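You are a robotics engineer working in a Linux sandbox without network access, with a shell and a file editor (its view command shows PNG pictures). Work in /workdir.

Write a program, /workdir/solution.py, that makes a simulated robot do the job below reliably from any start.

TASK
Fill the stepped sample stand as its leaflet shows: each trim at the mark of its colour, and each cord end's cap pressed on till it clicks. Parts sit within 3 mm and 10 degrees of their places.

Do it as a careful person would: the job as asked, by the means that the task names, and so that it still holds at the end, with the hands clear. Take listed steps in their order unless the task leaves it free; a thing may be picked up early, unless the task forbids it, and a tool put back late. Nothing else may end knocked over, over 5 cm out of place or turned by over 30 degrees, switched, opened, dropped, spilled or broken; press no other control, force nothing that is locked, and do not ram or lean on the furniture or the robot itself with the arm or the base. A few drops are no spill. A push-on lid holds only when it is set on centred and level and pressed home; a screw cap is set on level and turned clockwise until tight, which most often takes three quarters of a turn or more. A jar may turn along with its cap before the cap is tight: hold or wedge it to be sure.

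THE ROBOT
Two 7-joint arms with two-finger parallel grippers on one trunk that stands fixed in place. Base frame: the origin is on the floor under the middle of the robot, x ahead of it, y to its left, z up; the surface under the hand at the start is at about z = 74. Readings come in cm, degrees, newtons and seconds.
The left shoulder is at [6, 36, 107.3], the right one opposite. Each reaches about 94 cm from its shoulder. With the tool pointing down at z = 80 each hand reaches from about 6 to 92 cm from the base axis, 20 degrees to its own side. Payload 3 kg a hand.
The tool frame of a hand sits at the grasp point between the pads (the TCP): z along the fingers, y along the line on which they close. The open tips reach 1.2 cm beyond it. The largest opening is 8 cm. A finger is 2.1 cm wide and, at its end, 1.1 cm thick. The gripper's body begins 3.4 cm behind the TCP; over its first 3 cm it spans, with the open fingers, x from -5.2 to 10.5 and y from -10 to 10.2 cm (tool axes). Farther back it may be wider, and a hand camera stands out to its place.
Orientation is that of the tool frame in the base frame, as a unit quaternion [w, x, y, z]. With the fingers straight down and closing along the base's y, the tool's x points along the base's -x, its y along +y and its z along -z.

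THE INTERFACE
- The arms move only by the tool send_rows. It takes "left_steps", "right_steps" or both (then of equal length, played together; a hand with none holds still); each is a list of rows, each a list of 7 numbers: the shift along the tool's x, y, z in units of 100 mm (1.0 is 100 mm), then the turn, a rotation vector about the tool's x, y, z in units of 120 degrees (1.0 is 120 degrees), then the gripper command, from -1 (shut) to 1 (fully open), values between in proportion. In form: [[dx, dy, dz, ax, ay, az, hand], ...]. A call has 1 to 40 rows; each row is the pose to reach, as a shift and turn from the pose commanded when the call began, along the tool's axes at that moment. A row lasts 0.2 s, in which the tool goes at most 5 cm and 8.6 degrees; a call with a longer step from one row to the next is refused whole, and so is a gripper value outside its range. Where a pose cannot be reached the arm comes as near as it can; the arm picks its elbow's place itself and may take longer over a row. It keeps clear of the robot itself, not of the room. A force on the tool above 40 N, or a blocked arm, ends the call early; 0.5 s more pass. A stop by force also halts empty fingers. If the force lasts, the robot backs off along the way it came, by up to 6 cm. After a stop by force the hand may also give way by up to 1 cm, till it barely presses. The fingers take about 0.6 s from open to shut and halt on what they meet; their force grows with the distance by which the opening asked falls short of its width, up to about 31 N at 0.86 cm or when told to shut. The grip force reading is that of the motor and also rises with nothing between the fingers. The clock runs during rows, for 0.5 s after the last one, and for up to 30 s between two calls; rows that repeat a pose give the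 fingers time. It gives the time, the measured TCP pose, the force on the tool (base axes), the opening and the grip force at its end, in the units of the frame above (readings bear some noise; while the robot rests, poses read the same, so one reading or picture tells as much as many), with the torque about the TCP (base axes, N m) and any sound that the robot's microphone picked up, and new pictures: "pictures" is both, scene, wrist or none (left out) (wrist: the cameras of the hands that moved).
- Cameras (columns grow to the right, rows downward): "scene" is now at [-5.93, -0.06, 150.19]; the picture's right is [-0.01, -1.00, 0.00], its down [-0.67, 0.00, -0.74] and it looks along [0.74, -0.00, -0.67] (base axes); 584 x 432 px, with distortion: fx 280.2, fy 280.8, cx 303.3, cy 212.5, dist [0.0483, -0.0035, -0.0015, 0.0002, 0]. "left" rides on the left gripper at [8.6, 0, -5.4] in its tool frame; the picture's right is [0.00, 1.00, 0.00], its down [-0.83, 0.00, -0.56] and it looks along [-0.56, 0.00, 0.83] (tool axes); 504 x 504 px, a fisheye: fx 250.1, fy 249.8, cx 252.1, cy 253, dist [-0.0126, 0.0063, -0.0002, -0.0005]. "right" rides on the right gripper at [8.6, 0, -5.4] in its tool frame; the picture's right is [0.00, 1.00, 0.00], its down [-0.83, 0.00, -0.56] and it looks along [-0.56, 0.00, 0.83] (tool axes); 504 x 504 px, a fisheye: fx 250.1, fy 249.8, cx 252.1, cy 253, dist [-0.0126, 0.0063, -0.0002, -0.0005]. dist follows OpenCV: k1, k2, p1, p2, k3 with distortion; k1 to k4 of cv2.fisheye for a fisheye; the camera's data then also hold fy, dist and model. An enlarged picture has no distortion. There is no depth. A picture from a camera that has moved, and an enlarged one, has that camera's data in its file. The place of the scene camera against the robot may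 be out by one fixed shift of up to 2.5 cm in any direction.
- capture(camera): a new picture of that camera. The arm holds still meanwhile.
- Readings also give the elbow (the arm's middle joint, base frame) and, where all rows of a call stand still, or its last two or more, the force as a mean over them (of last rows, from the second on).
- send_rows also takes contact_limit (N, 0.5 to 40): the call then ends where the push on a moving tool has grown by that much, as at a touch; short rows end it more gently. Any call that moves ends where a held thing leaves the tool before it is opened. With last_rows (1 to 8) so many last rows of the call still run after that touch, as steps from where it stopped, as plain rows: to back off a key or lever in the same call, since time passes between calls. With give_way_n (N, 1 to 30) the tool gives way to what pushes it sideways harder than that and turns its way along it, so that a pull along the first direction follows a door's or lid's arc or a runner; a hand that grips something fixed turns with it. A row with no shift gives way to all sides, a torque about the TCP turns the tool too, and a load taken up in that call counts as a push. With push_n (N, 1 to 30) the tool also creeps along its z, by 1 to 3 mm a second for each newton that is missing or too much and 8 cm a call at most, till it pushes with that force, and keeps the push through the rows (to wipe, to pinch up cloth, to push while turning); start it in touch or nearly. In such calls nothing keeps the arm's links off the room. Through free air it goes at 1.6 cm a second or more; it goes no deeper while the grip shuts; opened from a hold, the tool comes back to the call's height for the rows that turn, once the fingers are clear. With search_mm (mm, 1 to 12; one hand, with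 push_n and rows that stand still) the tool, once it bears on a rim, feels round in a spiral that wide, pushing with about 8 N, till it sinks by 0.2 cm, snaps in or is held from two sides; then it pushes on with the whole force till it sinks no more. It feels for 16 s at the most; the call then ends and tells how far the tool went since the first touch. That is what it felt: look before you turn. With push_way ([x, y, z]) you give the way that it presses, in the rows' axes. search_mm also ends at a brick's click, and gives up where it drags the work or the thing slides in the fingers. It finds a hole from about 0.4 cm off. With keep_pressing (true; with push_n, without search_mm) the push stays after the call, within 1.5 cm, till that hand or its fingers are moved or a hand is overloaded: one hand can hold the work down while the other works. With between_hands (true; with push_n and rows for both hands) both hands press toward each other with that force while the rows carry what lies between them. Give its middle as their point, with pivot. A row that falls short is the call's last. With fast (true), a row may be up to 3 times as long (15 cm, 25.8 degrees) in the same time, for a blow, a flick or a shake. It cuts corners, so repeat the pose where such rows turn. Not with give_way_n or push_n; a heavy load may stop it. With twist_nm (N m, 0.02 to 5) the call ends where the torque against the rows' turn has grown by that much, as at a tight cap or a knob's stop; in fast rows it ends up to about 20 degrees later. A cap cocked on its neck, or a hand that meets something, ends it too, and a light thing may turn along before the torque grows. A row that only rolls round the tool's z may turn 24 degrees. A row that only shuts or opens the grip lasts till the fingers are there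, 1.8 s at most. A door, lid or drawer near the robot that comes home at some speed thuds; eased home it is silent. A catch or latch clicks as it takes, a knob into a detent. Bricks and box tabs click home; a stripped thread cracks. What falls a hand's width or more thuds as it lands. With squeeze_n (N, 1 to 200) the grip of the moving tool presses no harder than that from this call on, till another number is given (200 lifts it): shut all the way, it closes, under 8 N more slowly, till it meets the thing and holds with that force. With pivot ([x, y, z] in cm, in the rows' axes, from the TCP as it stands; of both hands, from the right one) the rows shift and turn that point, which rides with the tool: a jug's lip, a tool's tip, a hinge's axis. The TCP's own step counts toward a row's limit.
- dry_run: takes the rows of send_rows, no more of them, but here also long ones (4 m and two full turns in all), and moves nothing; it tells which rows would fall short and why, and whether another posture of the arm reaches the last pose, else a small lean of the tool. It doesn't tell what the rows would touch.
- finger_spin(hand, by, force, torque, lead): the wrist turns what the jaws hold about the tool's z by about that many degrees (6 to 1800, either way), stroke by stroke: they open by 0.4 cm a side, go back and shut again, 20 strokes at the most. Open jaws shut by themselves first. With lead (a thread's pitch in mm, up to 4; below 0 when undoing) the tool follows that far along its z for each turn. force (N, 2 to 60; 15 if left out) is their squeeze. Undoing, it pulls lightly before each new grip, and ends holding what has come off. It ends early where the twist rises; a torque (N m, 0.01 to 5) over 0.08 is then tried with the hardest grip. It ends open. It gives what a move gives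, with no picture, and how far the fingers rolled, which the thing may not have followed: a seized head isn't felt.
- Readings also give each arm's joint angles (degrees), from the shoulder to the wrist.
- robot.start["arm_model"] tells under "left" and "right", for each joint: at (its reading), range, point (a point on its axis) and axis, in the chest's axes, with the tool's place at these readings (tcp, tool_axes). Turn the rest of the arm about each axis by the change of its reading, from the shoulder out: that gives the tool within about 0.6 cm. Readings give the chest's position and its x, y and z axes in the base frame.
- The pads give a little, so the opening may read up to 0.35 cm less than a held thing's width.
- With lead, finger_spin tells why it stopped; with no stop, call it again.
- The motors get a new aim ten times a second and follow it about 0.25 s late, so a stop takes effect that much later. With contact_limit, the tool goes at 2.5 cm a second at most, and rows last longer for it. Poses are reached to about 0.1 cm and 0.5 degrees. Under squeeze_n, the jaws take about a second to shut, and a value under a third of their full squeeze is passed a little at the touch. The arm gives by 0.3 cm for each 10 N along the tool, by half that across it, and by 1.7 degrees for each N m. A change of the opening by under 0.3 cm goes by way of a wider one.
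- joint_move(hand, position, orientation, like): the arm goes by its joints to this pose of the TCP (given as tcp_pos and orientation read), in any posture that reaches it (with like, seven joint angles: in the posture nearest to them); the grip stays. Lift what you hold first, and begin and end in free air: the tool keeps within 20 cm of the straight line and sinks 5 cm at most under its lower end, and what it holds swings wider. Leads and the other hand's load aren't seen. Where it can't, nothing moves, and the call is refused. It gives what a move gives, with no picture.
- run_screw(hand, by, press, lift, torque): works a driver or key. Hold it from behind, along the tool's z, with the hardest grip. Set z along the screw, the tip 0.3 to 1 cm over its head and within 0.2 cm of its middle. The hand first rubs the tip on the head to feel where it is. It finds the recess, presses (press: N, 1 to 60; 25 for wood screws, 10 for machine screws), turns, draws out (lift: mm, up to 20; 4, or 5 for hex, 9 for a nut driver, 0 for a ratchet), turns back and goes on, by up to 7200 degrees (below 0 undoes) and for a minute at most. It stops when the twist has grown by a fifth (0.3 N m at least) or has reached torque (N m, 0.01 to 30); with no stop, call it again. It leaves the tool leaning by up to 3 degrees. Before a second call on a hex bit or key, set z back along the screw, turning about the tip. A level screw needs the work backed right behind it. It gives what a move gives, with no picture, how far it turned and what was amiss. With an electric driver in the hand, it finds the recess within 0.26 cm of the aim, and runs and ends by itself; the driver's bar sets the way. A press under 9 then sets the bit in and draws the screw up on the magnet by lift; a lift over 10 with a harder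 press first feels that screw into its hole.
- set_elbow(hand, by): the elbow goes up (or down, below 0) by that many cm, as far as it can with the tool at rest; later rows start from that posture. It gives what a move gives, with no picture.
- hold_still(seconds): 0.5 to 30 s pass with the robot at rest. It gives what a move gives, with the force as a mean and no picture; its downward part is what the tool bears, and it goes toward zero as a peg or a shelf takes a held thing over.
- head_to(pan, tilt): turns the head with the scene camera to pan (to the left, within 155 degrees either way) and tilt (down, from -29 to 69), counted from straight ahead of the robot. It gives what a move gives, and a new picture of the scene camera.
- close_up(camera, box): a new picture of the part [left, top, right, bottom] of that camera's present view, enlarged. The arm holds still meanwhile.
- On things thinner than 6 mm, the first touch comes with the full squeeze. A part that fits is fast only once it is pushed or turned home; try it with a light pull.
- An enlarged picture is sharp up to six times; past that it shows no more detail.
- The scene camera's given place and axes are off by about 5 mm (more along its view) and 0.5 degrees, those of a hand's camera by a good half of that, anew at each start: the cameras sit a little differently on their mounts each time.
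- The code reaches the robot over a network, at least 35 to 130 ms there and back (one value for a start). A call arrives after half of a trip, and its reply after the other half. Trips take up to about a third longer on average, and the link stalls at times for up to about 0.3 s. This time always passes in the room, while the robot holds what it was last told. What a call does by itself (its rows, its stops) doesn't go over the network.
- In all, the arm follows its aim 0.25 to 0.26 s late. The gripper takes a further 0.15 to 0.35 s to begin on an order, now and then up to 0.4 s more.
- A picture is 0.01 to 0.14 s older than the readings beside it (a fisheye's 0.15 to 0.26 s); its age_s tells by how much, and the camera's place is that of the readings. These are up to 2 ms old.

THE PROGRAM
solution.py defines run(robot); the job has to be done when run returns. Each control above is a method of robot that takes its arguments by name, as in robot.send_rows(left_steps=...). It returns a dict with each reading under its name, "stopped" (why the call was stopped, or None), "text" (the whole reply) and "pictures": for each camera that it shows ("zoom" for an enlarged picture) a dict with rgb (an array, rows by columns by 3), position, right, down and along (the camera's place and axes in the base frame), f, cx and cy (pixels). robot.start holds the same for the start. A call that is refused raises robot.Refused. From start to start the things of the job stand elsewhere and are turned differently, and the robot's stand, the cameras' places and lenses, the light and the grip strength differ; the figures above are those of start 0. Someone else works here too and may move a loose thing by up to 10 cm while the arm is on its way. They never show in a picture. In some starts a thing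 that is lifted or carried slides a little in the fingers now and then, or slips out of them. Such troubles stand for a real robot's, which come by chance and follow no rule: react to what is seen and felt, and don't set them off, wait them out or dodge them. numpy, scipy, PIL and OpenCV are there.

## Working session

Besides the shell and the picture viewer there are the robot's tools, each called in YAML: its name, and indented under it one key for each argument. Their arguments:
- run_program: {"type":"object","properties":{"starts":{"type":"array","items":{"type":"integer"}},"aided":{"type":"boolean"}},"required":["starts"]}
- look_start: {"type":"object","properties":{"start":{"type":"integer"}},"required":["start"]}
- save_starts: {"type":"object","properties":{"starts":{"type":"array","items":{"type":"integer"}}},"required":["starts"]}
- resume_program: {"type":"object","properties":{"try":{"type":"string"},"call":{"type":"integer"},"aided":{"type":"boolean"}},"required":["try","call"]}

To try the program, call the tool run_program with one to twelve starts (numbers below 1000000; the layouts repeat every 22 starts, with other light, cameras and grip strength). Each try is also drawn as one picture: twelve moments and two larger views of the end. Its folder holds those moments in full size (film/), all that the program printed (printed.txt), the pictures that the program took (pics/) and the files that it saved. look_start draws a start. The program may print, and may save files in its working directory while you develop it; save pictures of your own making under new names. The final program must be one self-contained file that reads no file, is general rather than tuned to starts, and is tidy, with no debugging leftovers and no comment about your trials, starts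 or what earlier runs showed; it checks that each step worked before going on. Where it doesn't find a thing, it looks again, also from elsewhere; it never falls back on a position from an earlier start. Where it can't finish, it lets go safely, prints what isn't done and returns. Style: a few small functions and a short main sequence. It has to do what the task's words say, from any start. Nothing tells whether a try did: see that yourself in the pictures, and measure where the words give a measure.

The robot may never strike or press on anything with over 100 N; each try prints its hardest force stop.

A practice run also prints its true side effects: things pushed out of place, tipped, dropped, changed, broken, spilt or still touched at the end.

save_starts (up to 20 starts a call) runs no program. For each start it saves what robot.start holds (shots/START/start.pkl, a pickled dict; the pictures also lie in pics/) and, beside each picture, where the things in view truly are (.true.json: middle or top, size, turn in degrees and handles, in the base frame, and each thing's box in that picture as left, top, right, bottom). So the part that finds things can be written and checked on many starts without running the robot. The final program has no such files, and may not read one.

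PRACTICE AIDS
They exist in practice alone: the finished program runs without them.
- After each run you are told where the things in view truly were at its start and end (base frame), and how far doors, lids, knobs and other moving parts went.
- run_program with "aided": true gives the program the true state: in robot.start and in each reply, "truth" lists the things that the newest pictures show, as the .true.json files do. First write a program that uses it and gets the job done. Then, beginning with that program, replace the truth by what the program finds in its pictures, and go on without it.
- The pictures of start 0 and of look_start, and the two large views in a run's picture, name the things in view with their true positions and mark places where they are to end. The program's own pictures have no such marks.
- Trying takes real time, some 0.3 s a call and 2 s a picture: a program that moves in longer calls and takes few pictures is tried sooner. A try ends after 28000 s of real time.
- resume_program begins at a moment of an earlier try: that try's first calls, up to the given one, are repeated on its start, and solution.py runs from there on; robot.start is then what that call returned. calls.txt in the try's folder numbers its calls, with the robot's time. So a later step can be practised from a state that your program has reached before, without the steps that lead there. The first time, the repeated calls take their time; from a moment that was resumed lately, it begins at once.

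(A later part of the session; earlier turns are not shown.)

```bash
cd /workdir && cat dev/sol.py
```

```text
"""Fills the stepped sample stand: D-rings, sliders, bells, caps and beads, each at the mark of its colour.

Lengths are in cm and angles in degrees. A pose is a 4 x 4 matrix. A part's own frame has its origin at
the foot, z up, and y along the width on which the fingers close.
"""
import cv2
import numpy as np
from numpy.linalg import inv, norm
from scipy import ndimage
from scipy.optimize import least_squares
from scipy.spatial.transform import Rotation

# The stand's frame: x forward, y left, z up, from the middle of its front row of marks.
MARKS = np.array([[11.7, y, 3.2] for y in (11.0, 4.6, -2.4, -10.0)] + [[6.2, y, 1.6] for y in (9.0, 0.6, -8.4)]
                 + [[0.0, y, 0.0] for y in (12.2, 7.4, 2.6, -2.6, -7.4, -12.2)])
STEP_EDGES, STAND_HALF_WIDTH = (-0.85, 4.9, 10.45, 15.9), 14.5
TABLE_Z, STEP_HEIGHT, BOARD_HEIGHT = 74.0, 1.5, 0.9
# Least and greatest hue, and least saturation.
HUES = {"red": (-14, 9, 0.3), "orange": (10, 23, 0.45), "yellow": (36, 62, 0.38), "green": (90, 175, 0.2),
        "blue": (220, 243, 0.3), "purple": (247, 295, 0.24)}
WOOD = (22, 37, 0.22)
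PIXELS = 24  # to the centimetre, in the crops that outlines are fitted to
HOVER = 3.8
LOOKOUTS = {"left": [(72, 31), (68, 9)], "right": [(72, -27), (68, -7)]}


class Trouble(Exception):
    """A step did not work out."""


# ---------------------------------------------------------------- geometry

def turn(*vector):
    return Rotation.from_rotvec(vector, degrees=True).as_matrix()


def rotvec(frame):
    return Rotation.from_matrix(frame[:3, :3]).as_rotvec(degrees=True)


def pose(position=(0, 0, 0), rotation=np.eye(3)):
    return np.block([[rotation, np.reshape(position, (3, 1))], [np.zeros(3), 1]])


def spun(angle):
    return pose(rotation=turn(0, 0, angle))


def raised(frame, by):
    return pose((0, 0, by)) @ frame


def placed(frame, points):
    return points @ frame[:3, :3].T + frame[:3, 3]


def heading(frame):
    return np.degrees(np.arctan2(frame[1, 0], frame[0, 0]))


def tool(position, yaw=0, pitch=0):
    """A hand that points down, leaning forward by `pitch`, with its camera on the far side."""
    return pose(position, turn(0, 0, yaw) @ turn(0, -pitch, 0) @ np.diag([1, -1, -1]))


# ---------------------------------------------------------------- the parts

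def bar(y0, y1, z0, z1):
    return [(y0, z0), (y1, z0), (y1, z1), (y0, z1)]


def block(low, high):
    return np.stack(np.meshgrid(*zip(low, high)), -1).reshape(1, 8, 3)


def slab(*outlines):
    """The convex pieces of a flat part, from their outlines (y, z)."""
    return np.array([[(x, y, z) for y, z in outline for x in (-0.25, 0.25)] for outline in outlines])


def lathe(*profile):
    """The convex pieces of a round part, from its profile (radius, z)."""
    t = np.linspace(0, 2 * np.pi, 20, endpoint=False)
    hoops = [np.c_[r * np.cos(t), r * np.sin(t), z + 0 * t] for r, z in profile]
    return np.array([np.vstack(pair) for pair in zip(hoops, hoops[1:])])


def d_ring(width):
    a, b, t = width / 2, 0.275 + 0.425 * width, np.linspace(0, np.pi, 11)
    outer, inner = (np.c_[(a - d) * np.cos(t), 1 + (b - d) * np.sin(t)] for d in (0, 0.5))
    return slab(bar(-a, a, 0, 0.5), bar(-a, 0.5 - a, 0, 1), bar(a - 0.5, a, 0, 1),
                *([outer[k], outer[k + 1], inner[k + 1], inner[k]] for k in range(10)))


def slider(width):
    a = width / 2
    return slab(bar(-a, 0.5 - a, 0, 2.9), bar(a - 0.5, a, 0, 2.9), *(bar(-a, a, z, z + 0.5) for z in (0, 1.2, 2.4)))


class Part:
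    """`seat` is its place from its mark, `entry` how far it goes in there, `low` how high the fingers stay."""

    def __init__(self, kind, shape, mark, colours, seat, entry, low):
        self.kind, self.shape, self.colour, self.entry, self.low = kind, shape, colours[mark], entry, low
        self.home = pose(MARKS[mark] + seat)
        self.width, self.flat = np.ptp(shape[..., 1]), np.ptp(shape[..., 0]) < 1
        self.pose, self.sunk, self.done = None, 0.0, False

    def __str__(self):
        return f"{self.colour} {self.kind}"

    def showing(self):
        """The shape without what a collar hides of it."""
        return np.maximum(self.shape, [-np.inf, -np.inf, self.sunk])


def list_parts(colours):
    """All the parts, in the order of the leaflet."""
    bell = lathe((0.8, 0), (0.8, 0.7), (1.1, 1.55), (1.1, 2.7))
    cap = lathe((0.8, 0), (0.8, 0.5), (1.08, 0.55), (1.08, 1.35), (0.9, 1.65), (0.4, 1.8))
    bead = lathe((0.8, 0), (1.15, 0.6), (1.15, 1.6), (0.8, 2.2))
    return ([Part("D-ring", d_ring(w), k, colours, (2.0, 0, 0), 0.7, 0.95) for k, w in enumerate((3, 3.5, 4.2, 5))]
            + [Part("slider", slider(w), k, colours, (2.0, 0, 0), 0.7, 1.1) for k, w in enumerate((3.5, 4.2, 5), 4)]
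            + [Part("bell", bell, k, colours, (2.28, 0, 0), 0.8, 1.3) for k in (7, 8, 9)]
            + [Part("cap", cap, k, colours, (2.28, 0, 2.2), 0.5, 0.65) for k in (7, 8, 9)]
            + [Part("bead", bead, k, colours, (2.28, 0, 0), 1.65, 0.6) for k in (10, 11, 12)])


# ---------------------------------------------------------------- pictures

class View:
    """A picture and its camera, corrected for the camera's seat on the hand and its colour cast."""

    def __init__(self, picture, mount=np.zeros(6), balance=1.0, fingers=None):
        axes = np.array([picture[k] for k in ("right", "down", "along")], float)
        self.picture, self.rgb, self.fingers = picture, np.float32(picture["rgb"] * balance), fingers
        self.eye = np.array(picture["position"], float) + mount[:3] @ axes
        self.axes = turn(*mount[3:]) @ axes

    def project(self, points):
        c, q = self.picture, (points - self.eye) @ self.axes.T
        if c.get("model") == "fisheye":
            r = np.maximum(np.hypot(q[..., 0], q[..., 1]), 1e-9)
            t = np.arctan2(r, q[..., 2])
            scale = t * np.polyval([*c["dist"][3::-1], 1], t * t) / r
        else:
            scale = 1 / np.maximum(q[..., 2], 1e-3)
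        return q[..., :2] * scale[..., None] * [c["f"], c.get("fy", c["f"])] + [c["cx"] - 0.5, c["cy"] - 0.5]

    def sample(self, points, image=None):
        image = self.rgb if image is None else image
        return cv2.remap(image, np.float32(self.project(points)), None, cv2.INTER_LINEAR)

    def crop(self, centre, radius):
        """An undistorted view of what lies within `radius` of a point."""
        distance, half = norm(centre - self.eye), int(radius * PIXELS)
        along = (centre - self.eye) / distance
        right = np.cross(self.axes[1], along)
        right /= norm(right)
        down, steps = np.cross(along, right), (np.arange(-half, half)[:, None] + 0.5) / PIXELS
        return View(dict(rgb=self.sample(centre + steps * right + steps[:, None] * down), position=self.eye,
                         right=right, down=down, along=along, f=distance * PIXELS, cx=half, cy=half),
                    fingers=self.fingers)

    def silhouette(self, pieces):
        mask = np.zeros(self.rgb.shape[:2], np.uint8)
        for piece in np.int32(np.round(np.clip(self.project(pieces), -2000, 2000) * 16)):
            cv2.fillConvexPoly(mask, cv2.convexHull(piece), 1, cv2.LINE_8, 4)
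        return np.float32(mask)

    def likeness(self, colour):
        """How much each pixel looks like that colour, from 0 to 1."""
        rgb = cv2.GaussianBlur(self.rgb, (0, 0), 0.7)
        hue, saturation, value = cv2.split(cv2.cvtColor(rgb, cv2.COLOR_RGB2HSV))
        if colour == "black":
            (red, green, blue), usual = cv2.split(rgb), np.percentile(value, 60) + 1
            margins = [(0.72 - value / usual) / 0.15, (0.17 - (red - blue) / usual) / 0.06,
                       (0.14 - (blue - red) / (value + 5)) / 0.06, (0.3 - abs(2 * green - red - blue) / (value + 5)) / 0.1]
        else:
            low, high, least = HUES.get(colour, WOOD)
            hue = (hue + 40) % 360 - 40
            margins = [(hue - low) / 4, (high - hue) / 4, (saturation - least) / 0.1]
        return np.float32(np.clip(0.5 + np.min(margins, 0), 0, 1))


def search_stand(view, guess, reach, swing):
    """The stand's pose near a guess at which its marks are most vivid against their sides."""
    vivid = np.ptp(view.rgb, axis=2) / (view.rgb.max(2) + 20)
    dx, dy = np.meshgrid(np.arange(-reach, reach, 0.25), np.arange(-reach, reach, 0.4))
    shifts, best = np.stack([dx, dy, 0 * dx], -1), (-np.inf, guess)
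    for yaw in np.arange(-swing, swing + 0.1, 1.5):
        stand, score = guess @ spun(yaw), 0
        for mark in MARKS:
            middle, *sides = (view.sample(placed(stand, mark + [0, y, 0]) + shifts, vivid) for y in (0, -1.9, 1.9))
            score = score + middle - np.maximum(*sides)
        k = np.unravel_index(score.argmax(), score.shape)
        if score[k] > best[0]:
            best = (score[k], pose(shifts[k]) @ stand)
    return best[1]


def see_marks(view, stand):
    """The marks that show whole: number -> (pixel of the middle, colour, colour of the stand beside it)."""
    x, y = np.meshgrid(np.linspace(-0.88, 0.88, 45), np.linspace(-1.8, 1.8, 91), indexing="ij")
    grid, found = np.stack([x, y, 0 * x], -1), {}
    for number, mark in enumerate(MARKS):
        points = placed(stand, mark + grid)
        patch = view.sample(points)
        ink, ground = np.median(patch[18:27, 35:56], (0, 1)), np.median(patch[:, [0, -1]], (0, 1))
        contrast = ink - ground
        labels = ndimage.label((patch - ground) @ contrast > contrast @ contrast / 2)[0]
        inside = labels == labels[22, 45]
        size = np.sqrt(12 * grid[inside].var(0))[:2]
        if norm(contrast) > 30 and np.abs(size - (1.0, 2.2)).max() < 0.12:
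            found[number] = (view.project(points[inside].mean(0)), ink, ground)
    return found


def mark_errors(view, stand, found):
    """By how many centimetres, across the view, the marks lie off their places."""
    points = placed(stand, MARKS[list(found)])
    scale = norm(points - view.eye, axis=1, keepdims=True) / view.picture["f"]
    return (view.project(points) - [mark[0] for mark in found.values()]) * scale


def name_colour(rgb):
    hue, saturation, _ = cv2.cvtColor(np.float32([[rgb]]), cv2.COLOR_RGB2HSV)[0, 0]
    nearest = min(HUES, key=lambda name: abs((hue - np.mean(HUES[name][:2]) + 180) % 360 - 180))
    return nearest if saturation > 0.25 else "black"


def overlap(crops, pieces):
    """How well a shape covers its colour in the crops, from 0 to 1."""
    scores = []
    for view, seen, care in crops:
        mask = view.silhouette(pieces)
        near = cv2.dilate(mask, np.ones((PIXELS, PIXELS)))
        scores.append((mask * seen * care).sum() / ((np.maximum(mask, seen * near) * care).sum() + 50))
    return np.mean(scores)


def fit(crops, shape, start, slack, blurs=(6, 3, 1.5)):
    """Moves a shape from `start` till its outline matches. `slack`: its likely shift and turn along its own axes."""
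    free, slack = np.flatnonzero(slack), np.array(slack, float)
    middle, steps = pose(shape.mean((0, 1))), np.array([0.025, 0.025, 0.025, 1, 1, 1])

    def frame(x):
        return start @ middle @ pose(x[:3], turn(*x[3:])) @ inv(middle)

    def errors(x, blur):
        pieces = placed(frame(x), shape)
        return np.concatenate([cv2.GaussianBlur((view.silhouette(pieces) - seen) * care, (0, 0), blur)[::2, ::2].ravel()
                               for view, seen, care in crops] + [x[free] / slack[free]])

    x = np.zeros(6)
    for blur in np.repeat(blurs, 3):
        slopes = np.array([errors(x + d, blur) - errors(x - d, blur) for d in np.diag(steps)[free] * blur]).T
        x[free] -= np.linalg.lstsq(slopes, errors(x, blur), rcond=None)[0] * steps[free] * blur * 2
    return frame(x), overlap(crops, placed(frame(x), shape))


# ---------------------------------------------------------------- one arm

class Arm:
    """An arm with its hand camera. `stand` is where this arm's own readings put the stand."""

    def __init__(self, robot, side):
        self.robot, self.side, self.sign = robot, side, 1 if side == "left" else -1
        self.reply = robot.start
        self.aim, self.trust, self.opening, self.heard = self.pose, 10, 8.0, ""
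        self.mount, self.balance, self.stand = np.zeros(6), np.ones(3), None

    @property
    def pose(self):
        w, x, y, z = self.reply[self.side + "_orientation"]
        return pose(self.reply[self.side + "_tcp_pos"], Rotation.from_quat([x, y, z, w]).as_matrix())

    @property
    def gap(self):
        return self.reply[self.side + "_finger_gap"]

    def move(self, *targets, step=4.0, opening=None, rest=1, **options):
        """Goes straight through the poses; tells whether it got to the last."""
        self.opening = self.opening if opening is None else opening
        path = [self.aim]
        for target, step in zip(targets, np.broadcast_to(step, len(targets))):
            last, way = path[-1], inv(path[-1]) @ target
            count = int(max(norm(way[:3, 3]) / step, norm(rotvec(way)) / 8)) + 1
            path += [last @ pose(way[:3, 3] * k, turn(*rotvec(way) * k)) for k in np.arange(1, count + 1) / count]
        path, size = path[1:] + path[-1:] * rest, 40 if options else 22
        return all(self.send(path[first:first + size], options) for first in range(0, len(path), size))

    def send(self, path, options):
        """Plays the poses as rows, and keeps track of the pose that the arm is left aiming at."""
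        ways = [inv(self.aim) @ target for target in path]
        rows = [np.r_[way[:3, 3] / 10, rotvec(way) / 120, self.opening / 4 - 1].round(6).tolist() for way in ways]
        self.reply = self.robot.send_rows(**{self.side + "_steps": rows}, **options)
        self.heard += "".join(line for line in self.reply["text"].splitlines() if line.startswith("heard"))
        stopped, line = self.reply["stopped"], ways[-1][:3, 3]
        if stopped and "row's line" in stopped and norm(rotvec(ways[-1])) < 0.5:
            got = (inv(self.aim) @ self.pose)[:3, 3]
            self.aim, self.trust = self.aim @ pose(line * (got @ line) / (line @ line + 1e-9)), min(self.trust, 15)
        elif stopped or "push_n" in options or "give_way_n" in options:
            self.aim, self.trust = self.pose, 2
        elif norm(line) < 0.01:
            self.aim = path[-1]
        else:
            error = inv(path[-1]) @ self.pose
            weight = 8 if len(path) > 6 and norm(path[-1][:3, 3] - path[-7][:3, 3]) < 1 else 1
            lost = norm(error[:3, 3]) > 0.8 or norm(rotvec(error)) > 1.5
            self.trust = weight + (0 if lost else min(self.trust, 50))
            self.aim = path[-1] @ pose(error[:3, 3] * weight / self.trust, turn(*rotvec(error) * weight / self.trust))
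        return not stopped

    def grip(self, opening):
        self.move(self.aim, opening=opening, rest=2)

    def travel(self, target, height, **options):
        """Goes to a pose, keeping the TCP at that height or over it on the way."""
        ends = [raised(end, max(height - end[2, 3], 0)) for end in (self.aim, target)]
< truncated lines 322-387 >
...f.balance) for _, found in seen for number, mark in found.items()]

    def see_stand(self, view, spot):
        """The stand's pose as this very view has it, going most by the marks near a spot."""
        found = see_marks(view, self.stand)
        if len(found) < 2:
            return self.stand
        weights = 1 / (1 + norm(placed(self.stand, MARKS[list(found)]) - spot, axis=1, keepdims=True) / 8)

        def errors(x):
            return np.r_[(mark_errors(view, pose(x) @ self.stand, found) * weights).ravel(), x * 0.1]

        return pose(least_squares(errors, np.zeros(3), loss="soft_l1", f_scale=0.03).x) @ self.stand


# ---------------------------------------------------------------- the job

def grip_on(part, pitch):
    """The hand's pose on an upright part, with the pads' lowest corner in its middle plane."""
    return tool((0, 0, part.low), 0, pitch) @ pose((1.05, 0, -1.2))


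def clearance(frame, width, points):
    """The least distance between the points and a hand that is about to close on that width."""
    a = width / 2
    boxes = np.array([[(-1.05, a, 0.2), (1.05, a + 1.8, 1.2)], [(-1.05, a, -1.2), (1.05, a + 2.4, 0.2)],
                      [(-1.3, a, -3.4), (1.3, a + 3.2, -1.2)], [(-2.2, -1, -12), (2.2, 10.2, -3.4)],
                      [(-5.2, -1, -8.3), (0, 4, -4.5)], [(0, -1, -8), (10.5, 3, -4.7)]])
    local = placed(inv(frame), points[norm(points - frame[:3, 3], axis=1) < 13])[:, None]
    local[..., 1] = np.abs(local[..., 1])
    return norm(local - np.clip(local, boxes[:, 0], boxes[:, 1]), axis=-1).min(initial=9)


class Job:
    def __init__(self, robot):
        self.arms = [Arm(robot, "left"), Arm(robot, "right")]
        self.busy, self.parts, self.colours = None, [], []

    def use(self, arm):
        if self.busy not in (None, arm):
            self.busy.park()
        self.busy = arm

    def read_stand(self):
        inks = []
        for arm in self.arms:
            arm.move(pose((55, 40 * arm.sign, 100), arm.aim[:3, :3]))
        for arm in self.arms[::-1]:
            self.use(arm)
            inks += arm.calibrate()
        if len({number for number, _ in inks}) < len(MARKS):
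            raise Trouble("not all the marks can be read")
        self.colours = [name_colour(np.median([ink for n, ink in inks if n == k], 0)) for k in range(len(MARKS))]
        self.parts = list_parts(self.colours)

    # ------------------------------------------------------------ finding parts

    def masks(self, arm, view, part):
        """Where a view shows the part's colour, and where that tells something: not on its like that is known."""
        known = [placed(arm.stand, mark + block((-0.7, -1.3, 0), (0.7, 1.3, 0)))
                 for mark, colour in zip(MARKS, self.colours) if colour == part.colour]
        known += [view.fingers] * (part.colour == "black")
        for other in self.parts:
            if other is not part and other.pose is not None and other.colour == part.colour:
                known.append(placed(other.pose, other.shape * (1.15, 1.15, 1.05)))
            if part.colour == "black" and other.kind != "cap":
                size = np.ptp(other.shape, axis=(0, 1)) / 2 * (1, 1, 0) + 0.5 * other.flat
                known.append(placed(arm.stand @ other.home, block(-size * (1, 1, 0), size + (0, 0, 0.3))))
        return view, view.likeness(part.colour), 1 - np.max([view.silhouette(pieces) for pieces in known], 0)

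    def support(self, arm, views, spot):
        """The height on which a thing at that spot rests, and whether that is a board's."""
        x, y, _ = placed(inv(arm.stand), spot)
        step, top = np.searchsorted(STEP_EDGES, x), arm.stand[2, 3]
        if 1 <= step <= 3 and abs(y) < STAND_HALF_WIDTH:
            return top + 1.6 * (step - 1), False
        board, t = top - STEP_HEIGHT + BOARD_HEIGHT, np.linspace(0, 2 * np.pi, 40)
        around = np.c_[spot[0] + 1.8 * np.cos(t), spot[1] + 1.8 * np.sin(t), board + 0 * t][None]
        wooden = np.mean([view.sample(around, view.likeness("wood")) for view in views]) > 0.3
        return (board if wooden else top - STEP_HEIGHT), wooden

    def spots(self, arm, views, part, centre):
        """The middles of the patches on which all views agree that they have the part's colour."""
        axes = [np.arange(c - r, c + r, 0.2) for c, r in zip(centre, (17, 15))] + [TABLE_Z + np.arange(0.3, 7, 0.3)]
        grid = np.stack(np.meshgrid(*axes, indexing="ij"), -1)
        votes = [view.sample(grid.reshape(len(grid), -1, 3), seen * care)
                 for view, seen, care in (self.masks(arm, view, part) for view in views)]
        labels = ndimage.label(np.min(votes, 0).reshape(grid.shape[:3]) > 0.5, np.ones((3, 3, 3)))[0]
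        sizes = np.bincount(labels.ravel())
        return [grid[labels == k].mean(0) for k in np.flatnonzero((sizes > 25) & (sizes < 4000))]

    def match(self, arm, views, part, spot):
        """The pose in which the part best explains the patch at a spot: (score, pose, depth in a collar)."""
        crops = [self.masks(arm, view.crop(spot, part.width / 2 + 1.5), part) for view in views]
        z, wooden = self.support(arm, views, spot)
        part.sunk = 0.6 if wooden and part.kind not in ("cap", "bead") else 0.0
        guesses = [pose((*spot[:2], z), turn(0, 0, yaw)) for yaw in (range(-90, 90, 12) if part.flat else [0])]
        start = max(guesses, key=lambda guess: overlap(crops, placed(guess, part.showing())))
        frame, score = fit(crops, part.showing(), start, (1, 1, 0, 0, 0, 20 * part.flat), (6, 2))
        return score, frame, part.sunk

    def survey(self, arm, centre):
        """Looks round a spot from two sides, for all parts whose place is not known."""
        self.use(arm)
        views = []
        for aside in (-6, 6):
            arm.travel(tool((centre[0] - 4, centre[1] + aside, TABLE_Z + 17), 0, 25), 88, opening=8)
            views.append(arm.look())
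        lost = [part for part in self.parts if part.pose is None]
        matches = [(*self.match(arm, views, part, spot), part) for part in lost
                   for spot in self.spots(arm, views, part, centre)]
        for score, frame, sunk, part in sorted(matches, key=lambda match: -match[0]):
            taken = any(norm(other.pose[:2, 3] - frame[:2, 3]) < 1.5 for other in lost if other.pose is not None)
            if score > 0.5 and part.pose is None and not taken:
                part.pose, part.sunk = frame, sunk

    def find(self, part):
        for arm in self.arms if part.flat else self.arms[::-1]:
            for centre in LOOKOUTS[arm.side]:
                if part.pose is None:
                    self.survey(arm, centre)
        if part.pose is None:
            raise Trouble("it is not to be seen")

    def close_look(self, arm, view, part, guess, slack):
        centre, radius = placed(guess, part.showing().mean((0, 1))), part.width / 2 + 1.3
        crop = arm.zoom(view, centre, radius).crop(centre, radius)
        return fit([self.masks(arm, crop, part)], part.showing(), guess, slack)

    # ------------------------------------------------------------ planning

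    def obstacles(self, arm, part):
        x, y = np.meshgrid(np.arange(STEP_EDGES[1], STEP_EDGES[3], 0.8), np.linspace(-1, 1, 37) * STAND_HALF_WIDTH)
        steps = np.c_[x.ravel(), y.ravel(), 1.6 + 1.6 * (x.ravel() > STEP_EDGES[2])]
        return np.vstack([placed(arm.stand, steps)] + [
            placed(other.pose, other.shape * (1, narrow, 1)).reshape(-1, 3) for other in self.parts
            if other is not part and other.pose is not None and not (part.kind == "cap" and other.kind == "bell"
                                                                     and other.colour == part.colour and other.done)
            for narrow in ((1, 0.5, 0) if other.flat else (1,))])

    def best_turn(self, arm, part, frame, grip, points):
        """The part's pose, turned in one of the ways that are alike, that suits the hand best: (merit, pose)."""
        turns = (0, 180) if part.flat else np.arange(-45, 46, 7.5) - heading(frame)
        options = [(-np.inf, frame)]
        for option in (frame @ spun(angle) for angle in turns):
            hand = option @ grip
            reach = arm.spare_reach(hand)
            if reach > 0 and abs(heading(option)) < 60:
                room = clearance(hand, part.width, points)
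                options.append((min(reach / 1.5, (room - 0.1) / 0.5, 1) - abs(heading(option)) / 500, option))
        return max(options, key=lambda option: option[0])

    def plan(self, part, start, seat):
        """The best way to take the part from a pose to a seat of the stand: (merit, arm, grip, start, seat)."""
        options = []
        for arm in self.arms:
            points = self.obstacles(arm, part)
            for pitch in range(16, 54, 2):
                grip = grip_on(part, pitch)
                (first, source), (second, goal) = (self.best_turn(arm, part, frame, grip, points)
                                                   for frame in (start, arm.stand @ seat))
                merit = min(first, second) - abs(pitch - 25) / 200 - abs(start[1, 3] - 30 * arm.sign) / 1000
                options.append((merit, arm, grip, source, inv(arm.stand) @ goal))
        return max(options, key=lambda option: option[0])

    def route(self, part):
        """The next move of a part: home, or into a free slot from which the other hand can take it home."""
        options = [self.plan(part, part.pose, part.home)]
        if options[0][0] < 0 and part.flat:
            for other in self.parts:
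                slot = self.arms[0].stand @ other.home
                if other.flat and other is not part and other.width >= part.width and not any(
                        p.pose is not None and norm(p.pose[:3, 3] - slot[:3, 3]) < 1.5 for p in self.parts):
                    merit, *way = self.plan(part, part.pose, other.home)
                    merit = min(merit, self.plan(part, slot, part.home)[0]) - (other.width - part.width) / 10
                    options.append((merit, *way))
        return max(options, key=lambda option: option[0])

    def safe_height(self, arm, part, target, below):
        """The TCP's height for going to a target with something that reaches `below` it."""
        points = self.obstacles(arm, part)
        line = np.linspace(arm.aim[:2, 3], target[:2, 3], 25)
        near = norm(points[:, None, :2] - line, axis=-1).min(1) < 7
        return points[near, 2].max(initial=TABLE_Z + 4) + 1.0 + below

    # ------------------------------------------------------------ moving parts

    def pick(self, arm, part, grip):
        """Takes the part; gives its pose in the hand."""
        for _ in range(3):
            hover = raised(part.pose @ grip, HOVER)
            arm.travel(hover, self.safe_height(arm, part, hover, 3), opening=part.width + 1.2, rest=2)
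            guess, part.pose = part.pose, None
            frame, score = self.close_look(arm, arm.look(), part, guess, (1, 1, 0, 0, 0, 20 * part.flat))
            if score < 0.45:
                raise Trouble("it is no longer where it was")
            part.pose = frame
            if norm(frame[:3, 3] - guess[:3, 3]) < 0.5:
                break
        target = part.pose @ grip
        arm.move(raised(target, HOVER - 0.3), rest=0)
        reached = arm.move(raised(target, 1.2), target, step=(0.3, 0.12), rest=0, contact_limit=7)
        if reached:
            arm.grip(0)
        frame, part.pose, part.sunk = part.pose, None, 0.0
        if not reached or abs(arm.gap - part.width) > 0.35:
            self.let_go(arm, part)
            raise Trouble("the fingers did not get round it")
        return inv(arm.pose) @ frame

    def let_go(self, arm, part):
        arm.grip(part.width + 0.9)
        arm.move(raised(arm.aim, HOVER), step=1.5)

    def insert(self, arm, part, held, seat):
        """Carries the held part to a seat and lowers it in, aiming anew while it lands on the rim."""
        arm.move(raised(arm.aim, 1.2), step=0.15, rest=0)
        for _ in range(5):
            target = arm.stand @ seat @ inv(held)
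            below = target[2, 3] - (arm.stand @ seat)[2, 3]
            aside = np.copysign(STAND_HALF_WIDTH + 3, seat[1, 3]) - seat[1, 3] if part.colour == "black" else 0
            hover = pose(arm.stand[:3, :3] @ (0 if part.flat else -3, aside, part.entry + 0.8)) @ target
            arm.travel(hover, self.safe_height(arm, part, hover, below), rest=2)
            if arm.gap < part.width - 0.6:
                raise Trouble("it slipped out")
            view = arm.look()
            goal = arm.see_stand(view, target[:3, 3]) @ seat
            frame, score = self.close_look(arm, view, part, arm.pose @ held, (0.3, 0.05, 0.03, 1, 4, 1))
            if score > 0.6:
                held = inv(arm.pose) @ frame
            target, arm.heard = goal @ inv(held), ""
            arm.move(raised(target, part.entry + 0.8), raised(target, part.entry + 0.35), step=1.5, rest=0)
            arm.move(raised(target, -0.5), step=0.12, contact_limit=7, rest=0)
            if arm.pose[2, 3] - target[2, 3] < 0.3 or "snap" in arm.heard:
                return goal
            arm.move(raised(arm.aim, 1.0))
        raise Trouble("it does not go in")

    def shift(self, part):
        """One move of a part, checked by a look at where it was left."""
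        self.find(part)
        merit, arm, grip, part.pose, seat = self.route(part)
        if merit < -0.3:
            raise Trouble("no hand can get at it")
        self.use(arm)
        goal = self.insert(arm, part, self.pick(arm, part, grip), seat)
        self.let_go(arm, part)
        arm.move(tool(goal[:3, 3] + (-12, 0, 7), 0, 30), rest=2)
        part.sunk = 0.0 if part.kind == "bead" else part.entry
        frame, score = self.close_look(arm, arm.look(), part, goal, (1, 1, 0, 0, 0, 10 * part.flat))
        if score < 0.45 or norm(frame[:3, 3] - goal[:3, 3]) > 0.5:
            raise Trouble("it did not stay in its place")
        part.pose, part.done = goal, norm(seat[:3, 3] - part.home[:3, 3]) < 0.1

    def fill(self, kind):
        """Puts in all the parts of a kind, the nearest first, so that none stands in the hand's way."""
        for _ in range(12):
            waiting = [part for part in self.parts if part.kind == kind and not part.done
                       and (kind != "cap" or self.parts[self.parts.index(part) - 3].done)]
            if not waiting:
                return
            try:
                for part in waiting:
                    self.find(part)
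                part = min(waiting, key=lambda part: part.pose[0, 3] - 100 * (part.pose[2, 3] > TABLE_Z + 2))
                self.shift(part)
            except Trouble as trouble:
                print(f"{part}: {trouble}")


def run(robot):
    job = Job(robot)
    job.read_stand()
    for kind in ("D-ring", "slider", "bell", "cap", "bead"):
        job.fill(kind)
    job.busy.park()
```

```bash
cd /workdir && cat dev/dbg.py dev/mk.sh dev/ed.py dev/offl.py; cat /tmp/h.py; cat dev/exp1.py; ls runs shots dev
```

```text
# ================= DEBUG =================
import pickle as _pk, time as _time, traceback as _tb, functools as _ft
_LOGF=None; _N=[0]; _TILES=[]; _REC=[]; _T=[0.0]; _TRUTH=[None]
def _log(*a):
    global _LOGF
    if _LOGF is None: _LOGF=open('dbg.txt','w')
    print('#%d'%_N[0],*a,file=_LOGF,flush=True)
np.set_printoptions(precision=2,suppress=True,linewidth=200)
class _Proxy:
    def __init__(s,r): s.r=r; s.start=r.start; s.Refused=r.Refused
    def __getattr__(s,n):
        f=getattr(s.r,n)
        def g(**k):
            r=f(**k); _N[0]+=1; _T[0]=r.get('t',_T[0])
            if r.get('truth'): _TRUTH[0]=r['truth']
            h=[l for l in r['text'].splitlines() if l.startswith('heard')]
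            if r.get('stopped') or h:
                side='left' if 'left_steps' in k else 'right'
                _log('   stop',side,(r.get('stopped') or '').replace('the force on the tool','F').replace('the commanded pose','cmd').replace('changed by as much as was asked; cmd now lies on the row\'s line, as far along as the tool got','limit')[11:130],h,np.array(r[side+'_tcp_pos']),'F',np.array(r[side+'_ft_force']),'gap',r[side+'_finger_gap'])
            return r
        return g
def _tile(crop,seen,care,pieces,text):
    im=np.uint8(np.clip(crop.rgb,0,255)); m=np.uint8(np.dstack([seen*255,seen*255,np.maximum(seen*255,(1-care)*150)])*np.where(care>0.5,1,.6)[...,None])
    cs=cv2.findContours(np.uint8(crop.silhouette(pieces)),cv2.RETR_LIST,cv2.CHAIN_APPROX_NONE)[0]; cv2.drawContours(m,cs,-1,(255,0,255))
    t=cv2.resize(np.hstack([im,m]),(280,140),interpolation=cv2.INTER_AREA); cv2.putText(t,text,(2,11),0,.38,(0,255,255)); _TILES.append(t)
_fit=fit; _LAST=[None]
def fit(crops,shape,start,slack,*a):
    r=_fit(crops,shape,start,slack,*a); _LAST[0]=(crops,shape,start,slack,r); return r
def _wrap(cls,name,after):
    f=getattr(cls,name)
    def g(s,*a,**k):
        try: r=f(s,*a,**k)
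        except Trouble as e: _log(name,'TROUBLE',e); raise
        after(s,r,*a,**k); return r
    setattr(cls,name,g)
def _cl(s,r,arm,view,part,guess,slack,*a,**k):
    crops,shape,start,_,_=_LAST[0]; D=inv(guess)@r[0]; tag='held' if arm.opening==0 else 'look'
    _log('  ',tag,part,'sc %.2f'%r[1],'d',D[:3,3],rotvec(D).round(1),'at',r[0][:3,3],'gap',arm.gap)
    _tile(*crops[0],placed(r[0],shape),'%d %s %s %.2f'%(_N[0],tag,part.kind,r[1]))
    c=crops[0][0]; z=_ZOOM[0]; tr=min(_TRUTH[0],key=lambda t:norm(t['centre']-placed(r[0],np.array([0,0,part.shape[...,2].max()/2])))) if _TRUTH[0] else None
    if tr: _log('     true',np.array(tr['centre'])-placed(r[0],np.array([0,0,part.shape[...,2].max()/2])),'tilt',tr['tilt'],'yaw',tr['yaw']+90)
    _REC.append(dict(n=_N[0],tag=tag,kind=part.kind,colour=part.colour,pic={**z.picture,'rgb':cv2.imencode('.png',z.picture['rgb'])[1]},mount=arm.mount,balance=arm.balance,gap=arm.gap,shape=shape,guess=guess,slack=slack,fit=r,tool=arm.pose,stand=arm.stand,local=_LOCAL[0],truth=tr,side=arm.side,
       others=[(p.kind,p.colour,p.pose) for p in s.parts if p is not part],index=s.parts.index(part),colours=s.colours,sunk=part.sunk))
_ZOOM=[None]; _LOCAL=[None]
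_wrap(Arm,'zoom',lambda s,r,*a:_ZOOM.__setitem__(0,r))
_wrap(Job,'close_look',_cl)
_wrap(Arm,'calibrate',lambda s,r:_log('cal',s.side,s.mount,s.stand[:3,3],'%.2f'%heading(s.stand)))
_wrap(Arm,'see_stand',lambda s,r,*a:(_log('   stand',r[:3,3]-s.stand[:3,3]),_LOCAL.__setitem__(0,r)))
_wrap(Job,'survey',lambda s,r,arm,c,*a:_log('survey',arm.side,c,[(str(p),*p.pose[:3,3].round(1).tolist()) for p in s.parts if p.pose is not None and not p.done and norm(p.pose[:2,3]-c)<22]))
_wrap(Job,'route',lambda s,r,p:_log('route',p,'%.2f'%r[0],r[1].side,'pitch %.0f'%np.degrees(np.arctan2(r[2][0,2],-r[2][2,2])),'from',r[3][:3,3],'%.0f'%heading(r[3]),'to',r[4][:3,3],'%.0f'%heading(r[4]),'t',_T[0]))
_wrap(Job,'insert',lambda s,r,arm,p,*a:_log('   in',arm.pose[:3,3],'F',np.array(arm.reply[arm.side+'_ft_force']),arm.heard))
_wrap(Job,'shift',lambda s,r,p:None)
_wrap(Arm,'grip',lambda s,r,o:_log('   grip',s.gap,s.pose[:3,3],'F',np.array(s.reply[s.side+'_ft_force'])) if o==0 else None)
_send=Arm.send
def _s(s,path,options):
    r=_send(s,path,options); e=inv(path[-1])@s.pose
    if options: _log('   guard',r,s.pose[:3,3]-path[-1][:3,3])
    elif r and (norm(e[:3,3])>0.45 or norm(rotvec(e))>0.8): _log('   OFF',s.side,s.pose[:3,3]-path[-1][:3,3],rotvec(e))
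    return r
Arm.send=_s
_TR=[0]; _MAXTR=3
class _Abort(BaseException): pass
def _ti(s,*a):
    Exception.__init__(s,*a); _TR[0]+=1
    if _TR[0]>_MAXTR: _log('ABORT at',*a); raise _Abort()
Trouble.__init__=_ti
_run=run
def run(robot):
    t=_time.time()
    try: _run(_Proxy(robot))
    except _Abort: print('abort')
    except Exception: _log(_tb.format_exc()); print('EXC',_tb.format_exc()[-300:])
    _log('end t',_T[0],'real %.0f'%(_time.time()-t))
    _pk.dump(_REC,open('rec.pkl','wb'))
    for k in range(0,len(_TILES),30):
        T=_TILES[k:k+30]; T+=[T[0]*0]*(-len(T)%5)
        cv2.imwrite('tiles%d.jpg'%(k//30),np.vstack([np.hstack(T[i:i+5]) for i in range(0,len(T),5)])[...,::-1])
cd /workdir; cat dev/sol.py dev/dbg.py > solution.py; python3 -c "import solution"
class Ed:
    def __init__(s,f='/workdir/dev/sol.py'): s.f=f; s.t=open(f).read()
    def rep(s,a,b):
        assert s.t.count(a)==1,(s.t.count(a),a); s.t=s.t.replace(a,b)
    def between(s,a,b,new):
        assert s.t.count(a)==1,(s.t.count(a),a); i=s.t.index(a); j=s.t.index(b,i+1) if b else len(s.t); s.t=s.t[:i]+new+s.t[j:]
    def save(s): open(s.f,'w').write(s.t)
import sys; sys.path.insert(0,'/workdir/dev')
import sol; from sol import *
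import pickle,glob,types
np.set_printoptions(precision=2,suppress=True,linewidth=200)
def load(pat):
    for f in sorted(glob.glob(pat+'/rec.pkl')):
        for r in pickle.load(open(f,'rb')): r['run']=f.split('/')[-2]; yield r
def scene(r):
    job=Job.__new__(Job); job.colours=r['colours']; job.parts=list_parts(r['colours']); part=job.parts[r['index']]; part.sunk=r['sunk']
    for p,o in zip([p for p in job.parts if p is not part],r['others']): p.pose=o[2]
    arm=Arm.__new__(Arm); arm.side=r['side']; arm.mount=r['mount']; arm.balance=r['balance']; arm.stand=r['stand']
    q=Rotation.from_matrix(r['tool'][:3,:3]).as_quat(); arm.reply={arm.side+'_tcp_pos':r['tool'][:3,3],arm.side+'_orientation':[q[3],*q[:3]],arm.side+'_finger_gap':r['gap']}
    view=arm.view({**r['pic'],'rgb':cv2.imdecode(r['pic']['rgb'],1)}); return job,arm,part,view
import sys; sys.path.insert(0,'/workdir/dev')
from offl import *
from scipy.spatial import cKDTree
def sil(self,pieces):
    h,w=self.rgb.shape[:2]; mask=np.zeros((3*h,3*w),np.uint8)
    for piece in np.int32(np.round((np.clip(self.project(pieces),-2000,2000)*3+1)*16)): cv2.fillConvexPoly(mask,cv2.convexHull(piece),255,cv2.LINE_8,4)
    return cv2.resize(mask,(w,h),interpolation=cv2.INTER_AREA)/np.float32(255)
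def learn(view,mask,care):
    dist=cv2.distanceTransform(np.uint8(mask<0.5),cv2.DIST_L2,3)-cv2.distanceTransform(np.uint8(mask>=0.5),cv2.DIST_L2,3)
    rgb=np.sqrt(cv2.GaussianBlur(view.rgb,(0,0),0.6)); rgb=rgb-0.6*rgb.mean(2,keepdims=True); near=dist<16
    d=[cKDTree(rgb[m&(care>.9)][::2]).query(rgb[near],k=[8])[0][:,0] for m in (dist<-2,(dist>2.5)&near)]
    out=np.zeros(mask.shape,np.float32); out[near]=np.clip(2*d[1]/(d[0]+d[1]+1e-6)-.5,0,1); return out
R=[r for r in load('runs/012*') if r['tag']=='held' and r['truth']]
old=View.silhouette; tiles=[]
for name in ('old','exact','learn'):
    View.silhouette=old if name=='old' else sil; E={}
    for r in R:
        job,arm,part,view=scene(r); arm.stand=r['local']; g=r['guess']; c=placed(g,part.shape.mean((0,1))); crop=view.crop(c,part.width/2+1.3)
        cr=job.masks(arm,crop,part); sl=(0.4,0.1,0.4,1.5,6,1.5); F,sc=fit([cr],part.shape,g,sl)
        if name=='learn':
            cr=(crop,learn(crop,crop.silhouette(placed(F,part.shape)),cr[2]),cr[2]); F,sc=fit([cr],part.shape,g,sl)
        mid=np.array([0,0,part.shape[...,2].max()/2]); e=placed(F,mid)-r['local'][:3,3]+[75,1.8,75.6]-r['truth']['centre']
        tilt=np.degrees(np.arccos(F[2,2]))
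        E.setdefault((part.kind,part.colour),[]).append([*e,tilt-r['truth']['tilt'],sc])
    print(name)
    for k,v in sorted(E.items()): v=np.array(v); print('  ',k,len(v),v.mean(0),v.std(0)[:4])

import os
def _ins(self,arm,part,held,seat):
    arm.move(raised(arm.aim,1.2),step=0.15,rest=0)
    st=int(os.getcwd().split('start')[-1].split('/')[0]) if 'start' in os.getcwd() else 0
    if part.kind=='cap': trials=[[('C',(.25,0))],[('B',(0,.2))],[('A',(.12,0))]][sum(p.done for p in self.parts if p.kind=='cap')]+[('C',(0,0))]
    elif any(p.done for p in self.parts if p.kind==part.kind): trials=[('C',(0,0))]
    else: trials=[(m,o) for o in ((.15,0),(-.15,0),(0,.18),(.3,0),(-.3,.1)) for m in 'ABC']+[('C',(0,0))]
    for n,(m,o) in enumerate(trials):
        target=arm.stand@seat@inv(held); below=target[2,3]-(arm.stand@seat)[2,3]
        hover=pose((0 if part.flat else -3,0,part.entry+.8))@target
        arm.travel(hover,self.safe_height(arm,part,hover,below) if n==0 else 0,rest=2)
        view=arm.look(); goal=arm.see_stand(view,target[:3,3])@seat
        frame,score=self.close_look(arm,view,part,arm.pose@held,(0.3,0.05,0.03,1,4,1)); held=inv(arm.pose)@frame
        target=goal@inv(held); arm.heard=''; T=pose((*o,0))@target
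        arm.move(raised(T,part.entry+1.0),raised(T,part.entry+.25),step=(1.5,.08),rest=0); e0=arm.pose[:3,3]-raised(target,part.entry+.25)[:3,3]; t0=_T[0]
        try:
            if m=='A': arm.move(raised(T,-.5),step=.1,rest=0,contact_limit=16)
            if m=='B': arm.move(raised(T,-.5),step=.1,rest=0,contact_limit=12,give_way_n=2)
            if m=='C': arm.move(arm.aim,rest=2,push_n=12,search_mm=5,push_way=(arm.aim[:3,:3].T@[0,0,-1]).tolist())
        except arm.robot.Refused as ex: _log('REFUSED',ex)
        _log('TRIAL',part,m,o,'from',e0[:2],'end',arm.pose[:3,3]-target[:3,3],'rot',rotvec(inv(target)@arm.pose).round(1),'F',np.array(arm.reply[arm.side+'_ft_force']),'%.1fs'%(_T[0]-t0),arm.heard)
        if m=='C' and n<6: _log('TEXT',[l for l in arm.reply['text'].splitlines() if not l.startswith(('left_','right_','chest','head','t:','truth'))])
        if n==len(trials)-1 or 'snap' in arm.heard: return goal
        arm.move(raised(arm.aim,part.entry+.8),step=.15,rest=0)
Job.insert=_ins
def _run(robot):
    job=Job(robot); job.read_stand()
    k=int(round(robot.start['left_tcp_pos'][0]*100))
    st=int(os.path.basename(os.getcwd()).split('start')[-1]); _log('st',st)
    def do(kind,col): p=[p for p in job.parts if p.kind==kind and p.colour==col][0]; job.shift(p)
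    if st==0: do('D-ring','green')
    if st==1: do('slider','orange')
    if st==2: do('bead','orange')
    if st==3: job.fill('bell'); job.fill('cap')
dev:
__pycache__
base.py
dbg.py
ed.py
exp1.py
mk.sh
mont.py
offl.py
see.py
sol.py
survey.py

runs:
002_start0
003_start0
004_start0
005_start0
006_start0
007_start0
008_start0
008_start1
009_start0
009_start1
009_start10
009_start13
009_start14
009_start17
009_start19
009_start2
009_start3
009_start5
009_start7
009_start8
010_start0
011_start0
011_start3
012_start0
012_start1
012_start2
012_start3
012_start5
012_start7
013_start0
013_start1
014_start0
014_start1
014_start2
014_start3

shots:
0
1
10
11
12
13
14
15
16
17
18
19
2
3
4
5
6
7
8
9
```

```bash
cd /workdir && sed -n 316,392p dev/sol.py
```

```text
        self.move(self.aim, opening=opening, rest=2)

    def travel(self, target, height, **options):
        """Goes to a pose, keeping the TCP at that height or over it on the way."""
        ends = [raised(end, max(height - end[2, 3], 0)) for end in (self.aim, target)]
        for path in ([*ends, target], [target], [target]):
            if not self.move(*path, **options):
                raise Trouble(self.reply["stopped"])
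            if norm(self.aim[:3, 3] - target[:3, 3]) < 0.4:
                return
        raise Trouble("out of reach")

    def park(self):
        self.travel(tool((62, 44 * self.sign, 96), 0, 20), 90)

    def view(self, picture):
        a = self.gap / 2
        fingers = np.vstack([block((-1.2, side * (a - 0.1), -1), (1.2, side * (a + 1.5), 1.35)) for side in (-1, 1)])
        return View(picture, self.mount, self.balance, placed(self.pose, fingers))

    def look(self):
        return self.view(self.robot.capture(camera=self.side)["pictures"][self.side])

    def zoom(self, view, centre, radius):
        """An enlarged picture of that part of the present view."""
        half = view.picture["f"] * radius / norm(centre - view.eye)
        middle = np.clip(view.project(centre), half, np.array(view.rgb.shape[1::-1]) - half)
        reply = self.robot.close_up(camera=self.side, box=[int(v) for v in (*middle - half, *middle + half)])
        return self.view(reply["pictures"]["zoom"])

    def spare_reach(self, frames):
        """By how much the arm could stretch further at these poses."""
        offset = frames[..., :3, 3] - (6, 36 * self.sign, 107.3)
        along = (offset * frames[..., :3, 2]).sum(-1)
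        return 71.9 - np.hypot(along - 20.7, np.sqrt((offset ** 2).sum(-1) - along ** 2) - 8.8)

    def find_stand(self):
        for x, y in ((75, 9), (68, 2), (76, 18), (60, 12)):
            self.travel(tool((x, y * self.sign, 92)) @ spun(180), 95)
            view = self.look()
            stand = search_stand(view, pose((x, 0, TABLE_Z + STEP_HEIGHT)), 14, 21)
            if len(see_marks(view, stand)) >= 5:
                return view, stand
        raise Trouble("the stand is not to be seen")

    def calibrate(self):
        """Finds the stand, and the camera's seat and cast, from views on both sides of a half turn of the wrist."""
        view, stand = self.find_stand()
        pictures, side = [view.picture], self.sign
        for x, y, z, yaw, pitch, roll in ((-1, 3, 12, -30, 5, 180), (-9, 12, 17, 0, 0, 90), (0, 7, 13, 0, 15, 0),
                                          (2, 1, 12, -35, 30, 0), (3, 3, 11, 5, 55, 0)):
            self.move(stand @ tool((x, y * side, z), yaw * side, pitch) @ spun(-roll * side), rest=2)
            pictures.append(self.look().picture)

        def errors(x):
            marks = [mark_errors(View(p, x[:6]), stand @ pose(x[6:9], turn(0, 0, x[9])), found) for p, found in seen]
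            return np.r_[np.vstack(marks).ravel(), x[:6] * 0.15, x[8] * 0.5]

        x, self.stand = np.zeros(10), None
        for _ in range(3):
            views = [View(picture, self.mount) for picture in pictures]
            seen = [(v.picture, see_marks(v, search_stand(v, stand, 2.5, 1.5) if self.stand is None else self.stand))
                    for v in views]
            seen = [(picture, found) for picture, found in seen if len(found) >= 3]
            if len(seen) < 3:
                raise Trouble("too few marks show")
            x = least_squares(errors, x, loss="soft_l1", f_scale=0.05).x
            self.mount, self.stand = x[:6], stand @ pose(x[6:9], turn(0, 0, x[9]))
        white = np.median([mark[2] for _, found in seen for mark in found.values()], 0)
        self.balance = white.mean() / white
        return [(number, mark[1] * self.balance) for _, found in seen for number, mark in found.items()]

    def see_stand(self, view, spot):
        """The stand's pose as this very view has it, going most by the marks near a spot."""
        found = see_marks(view, self.stand)
        if len(found) < 2:
            return self.stand
```

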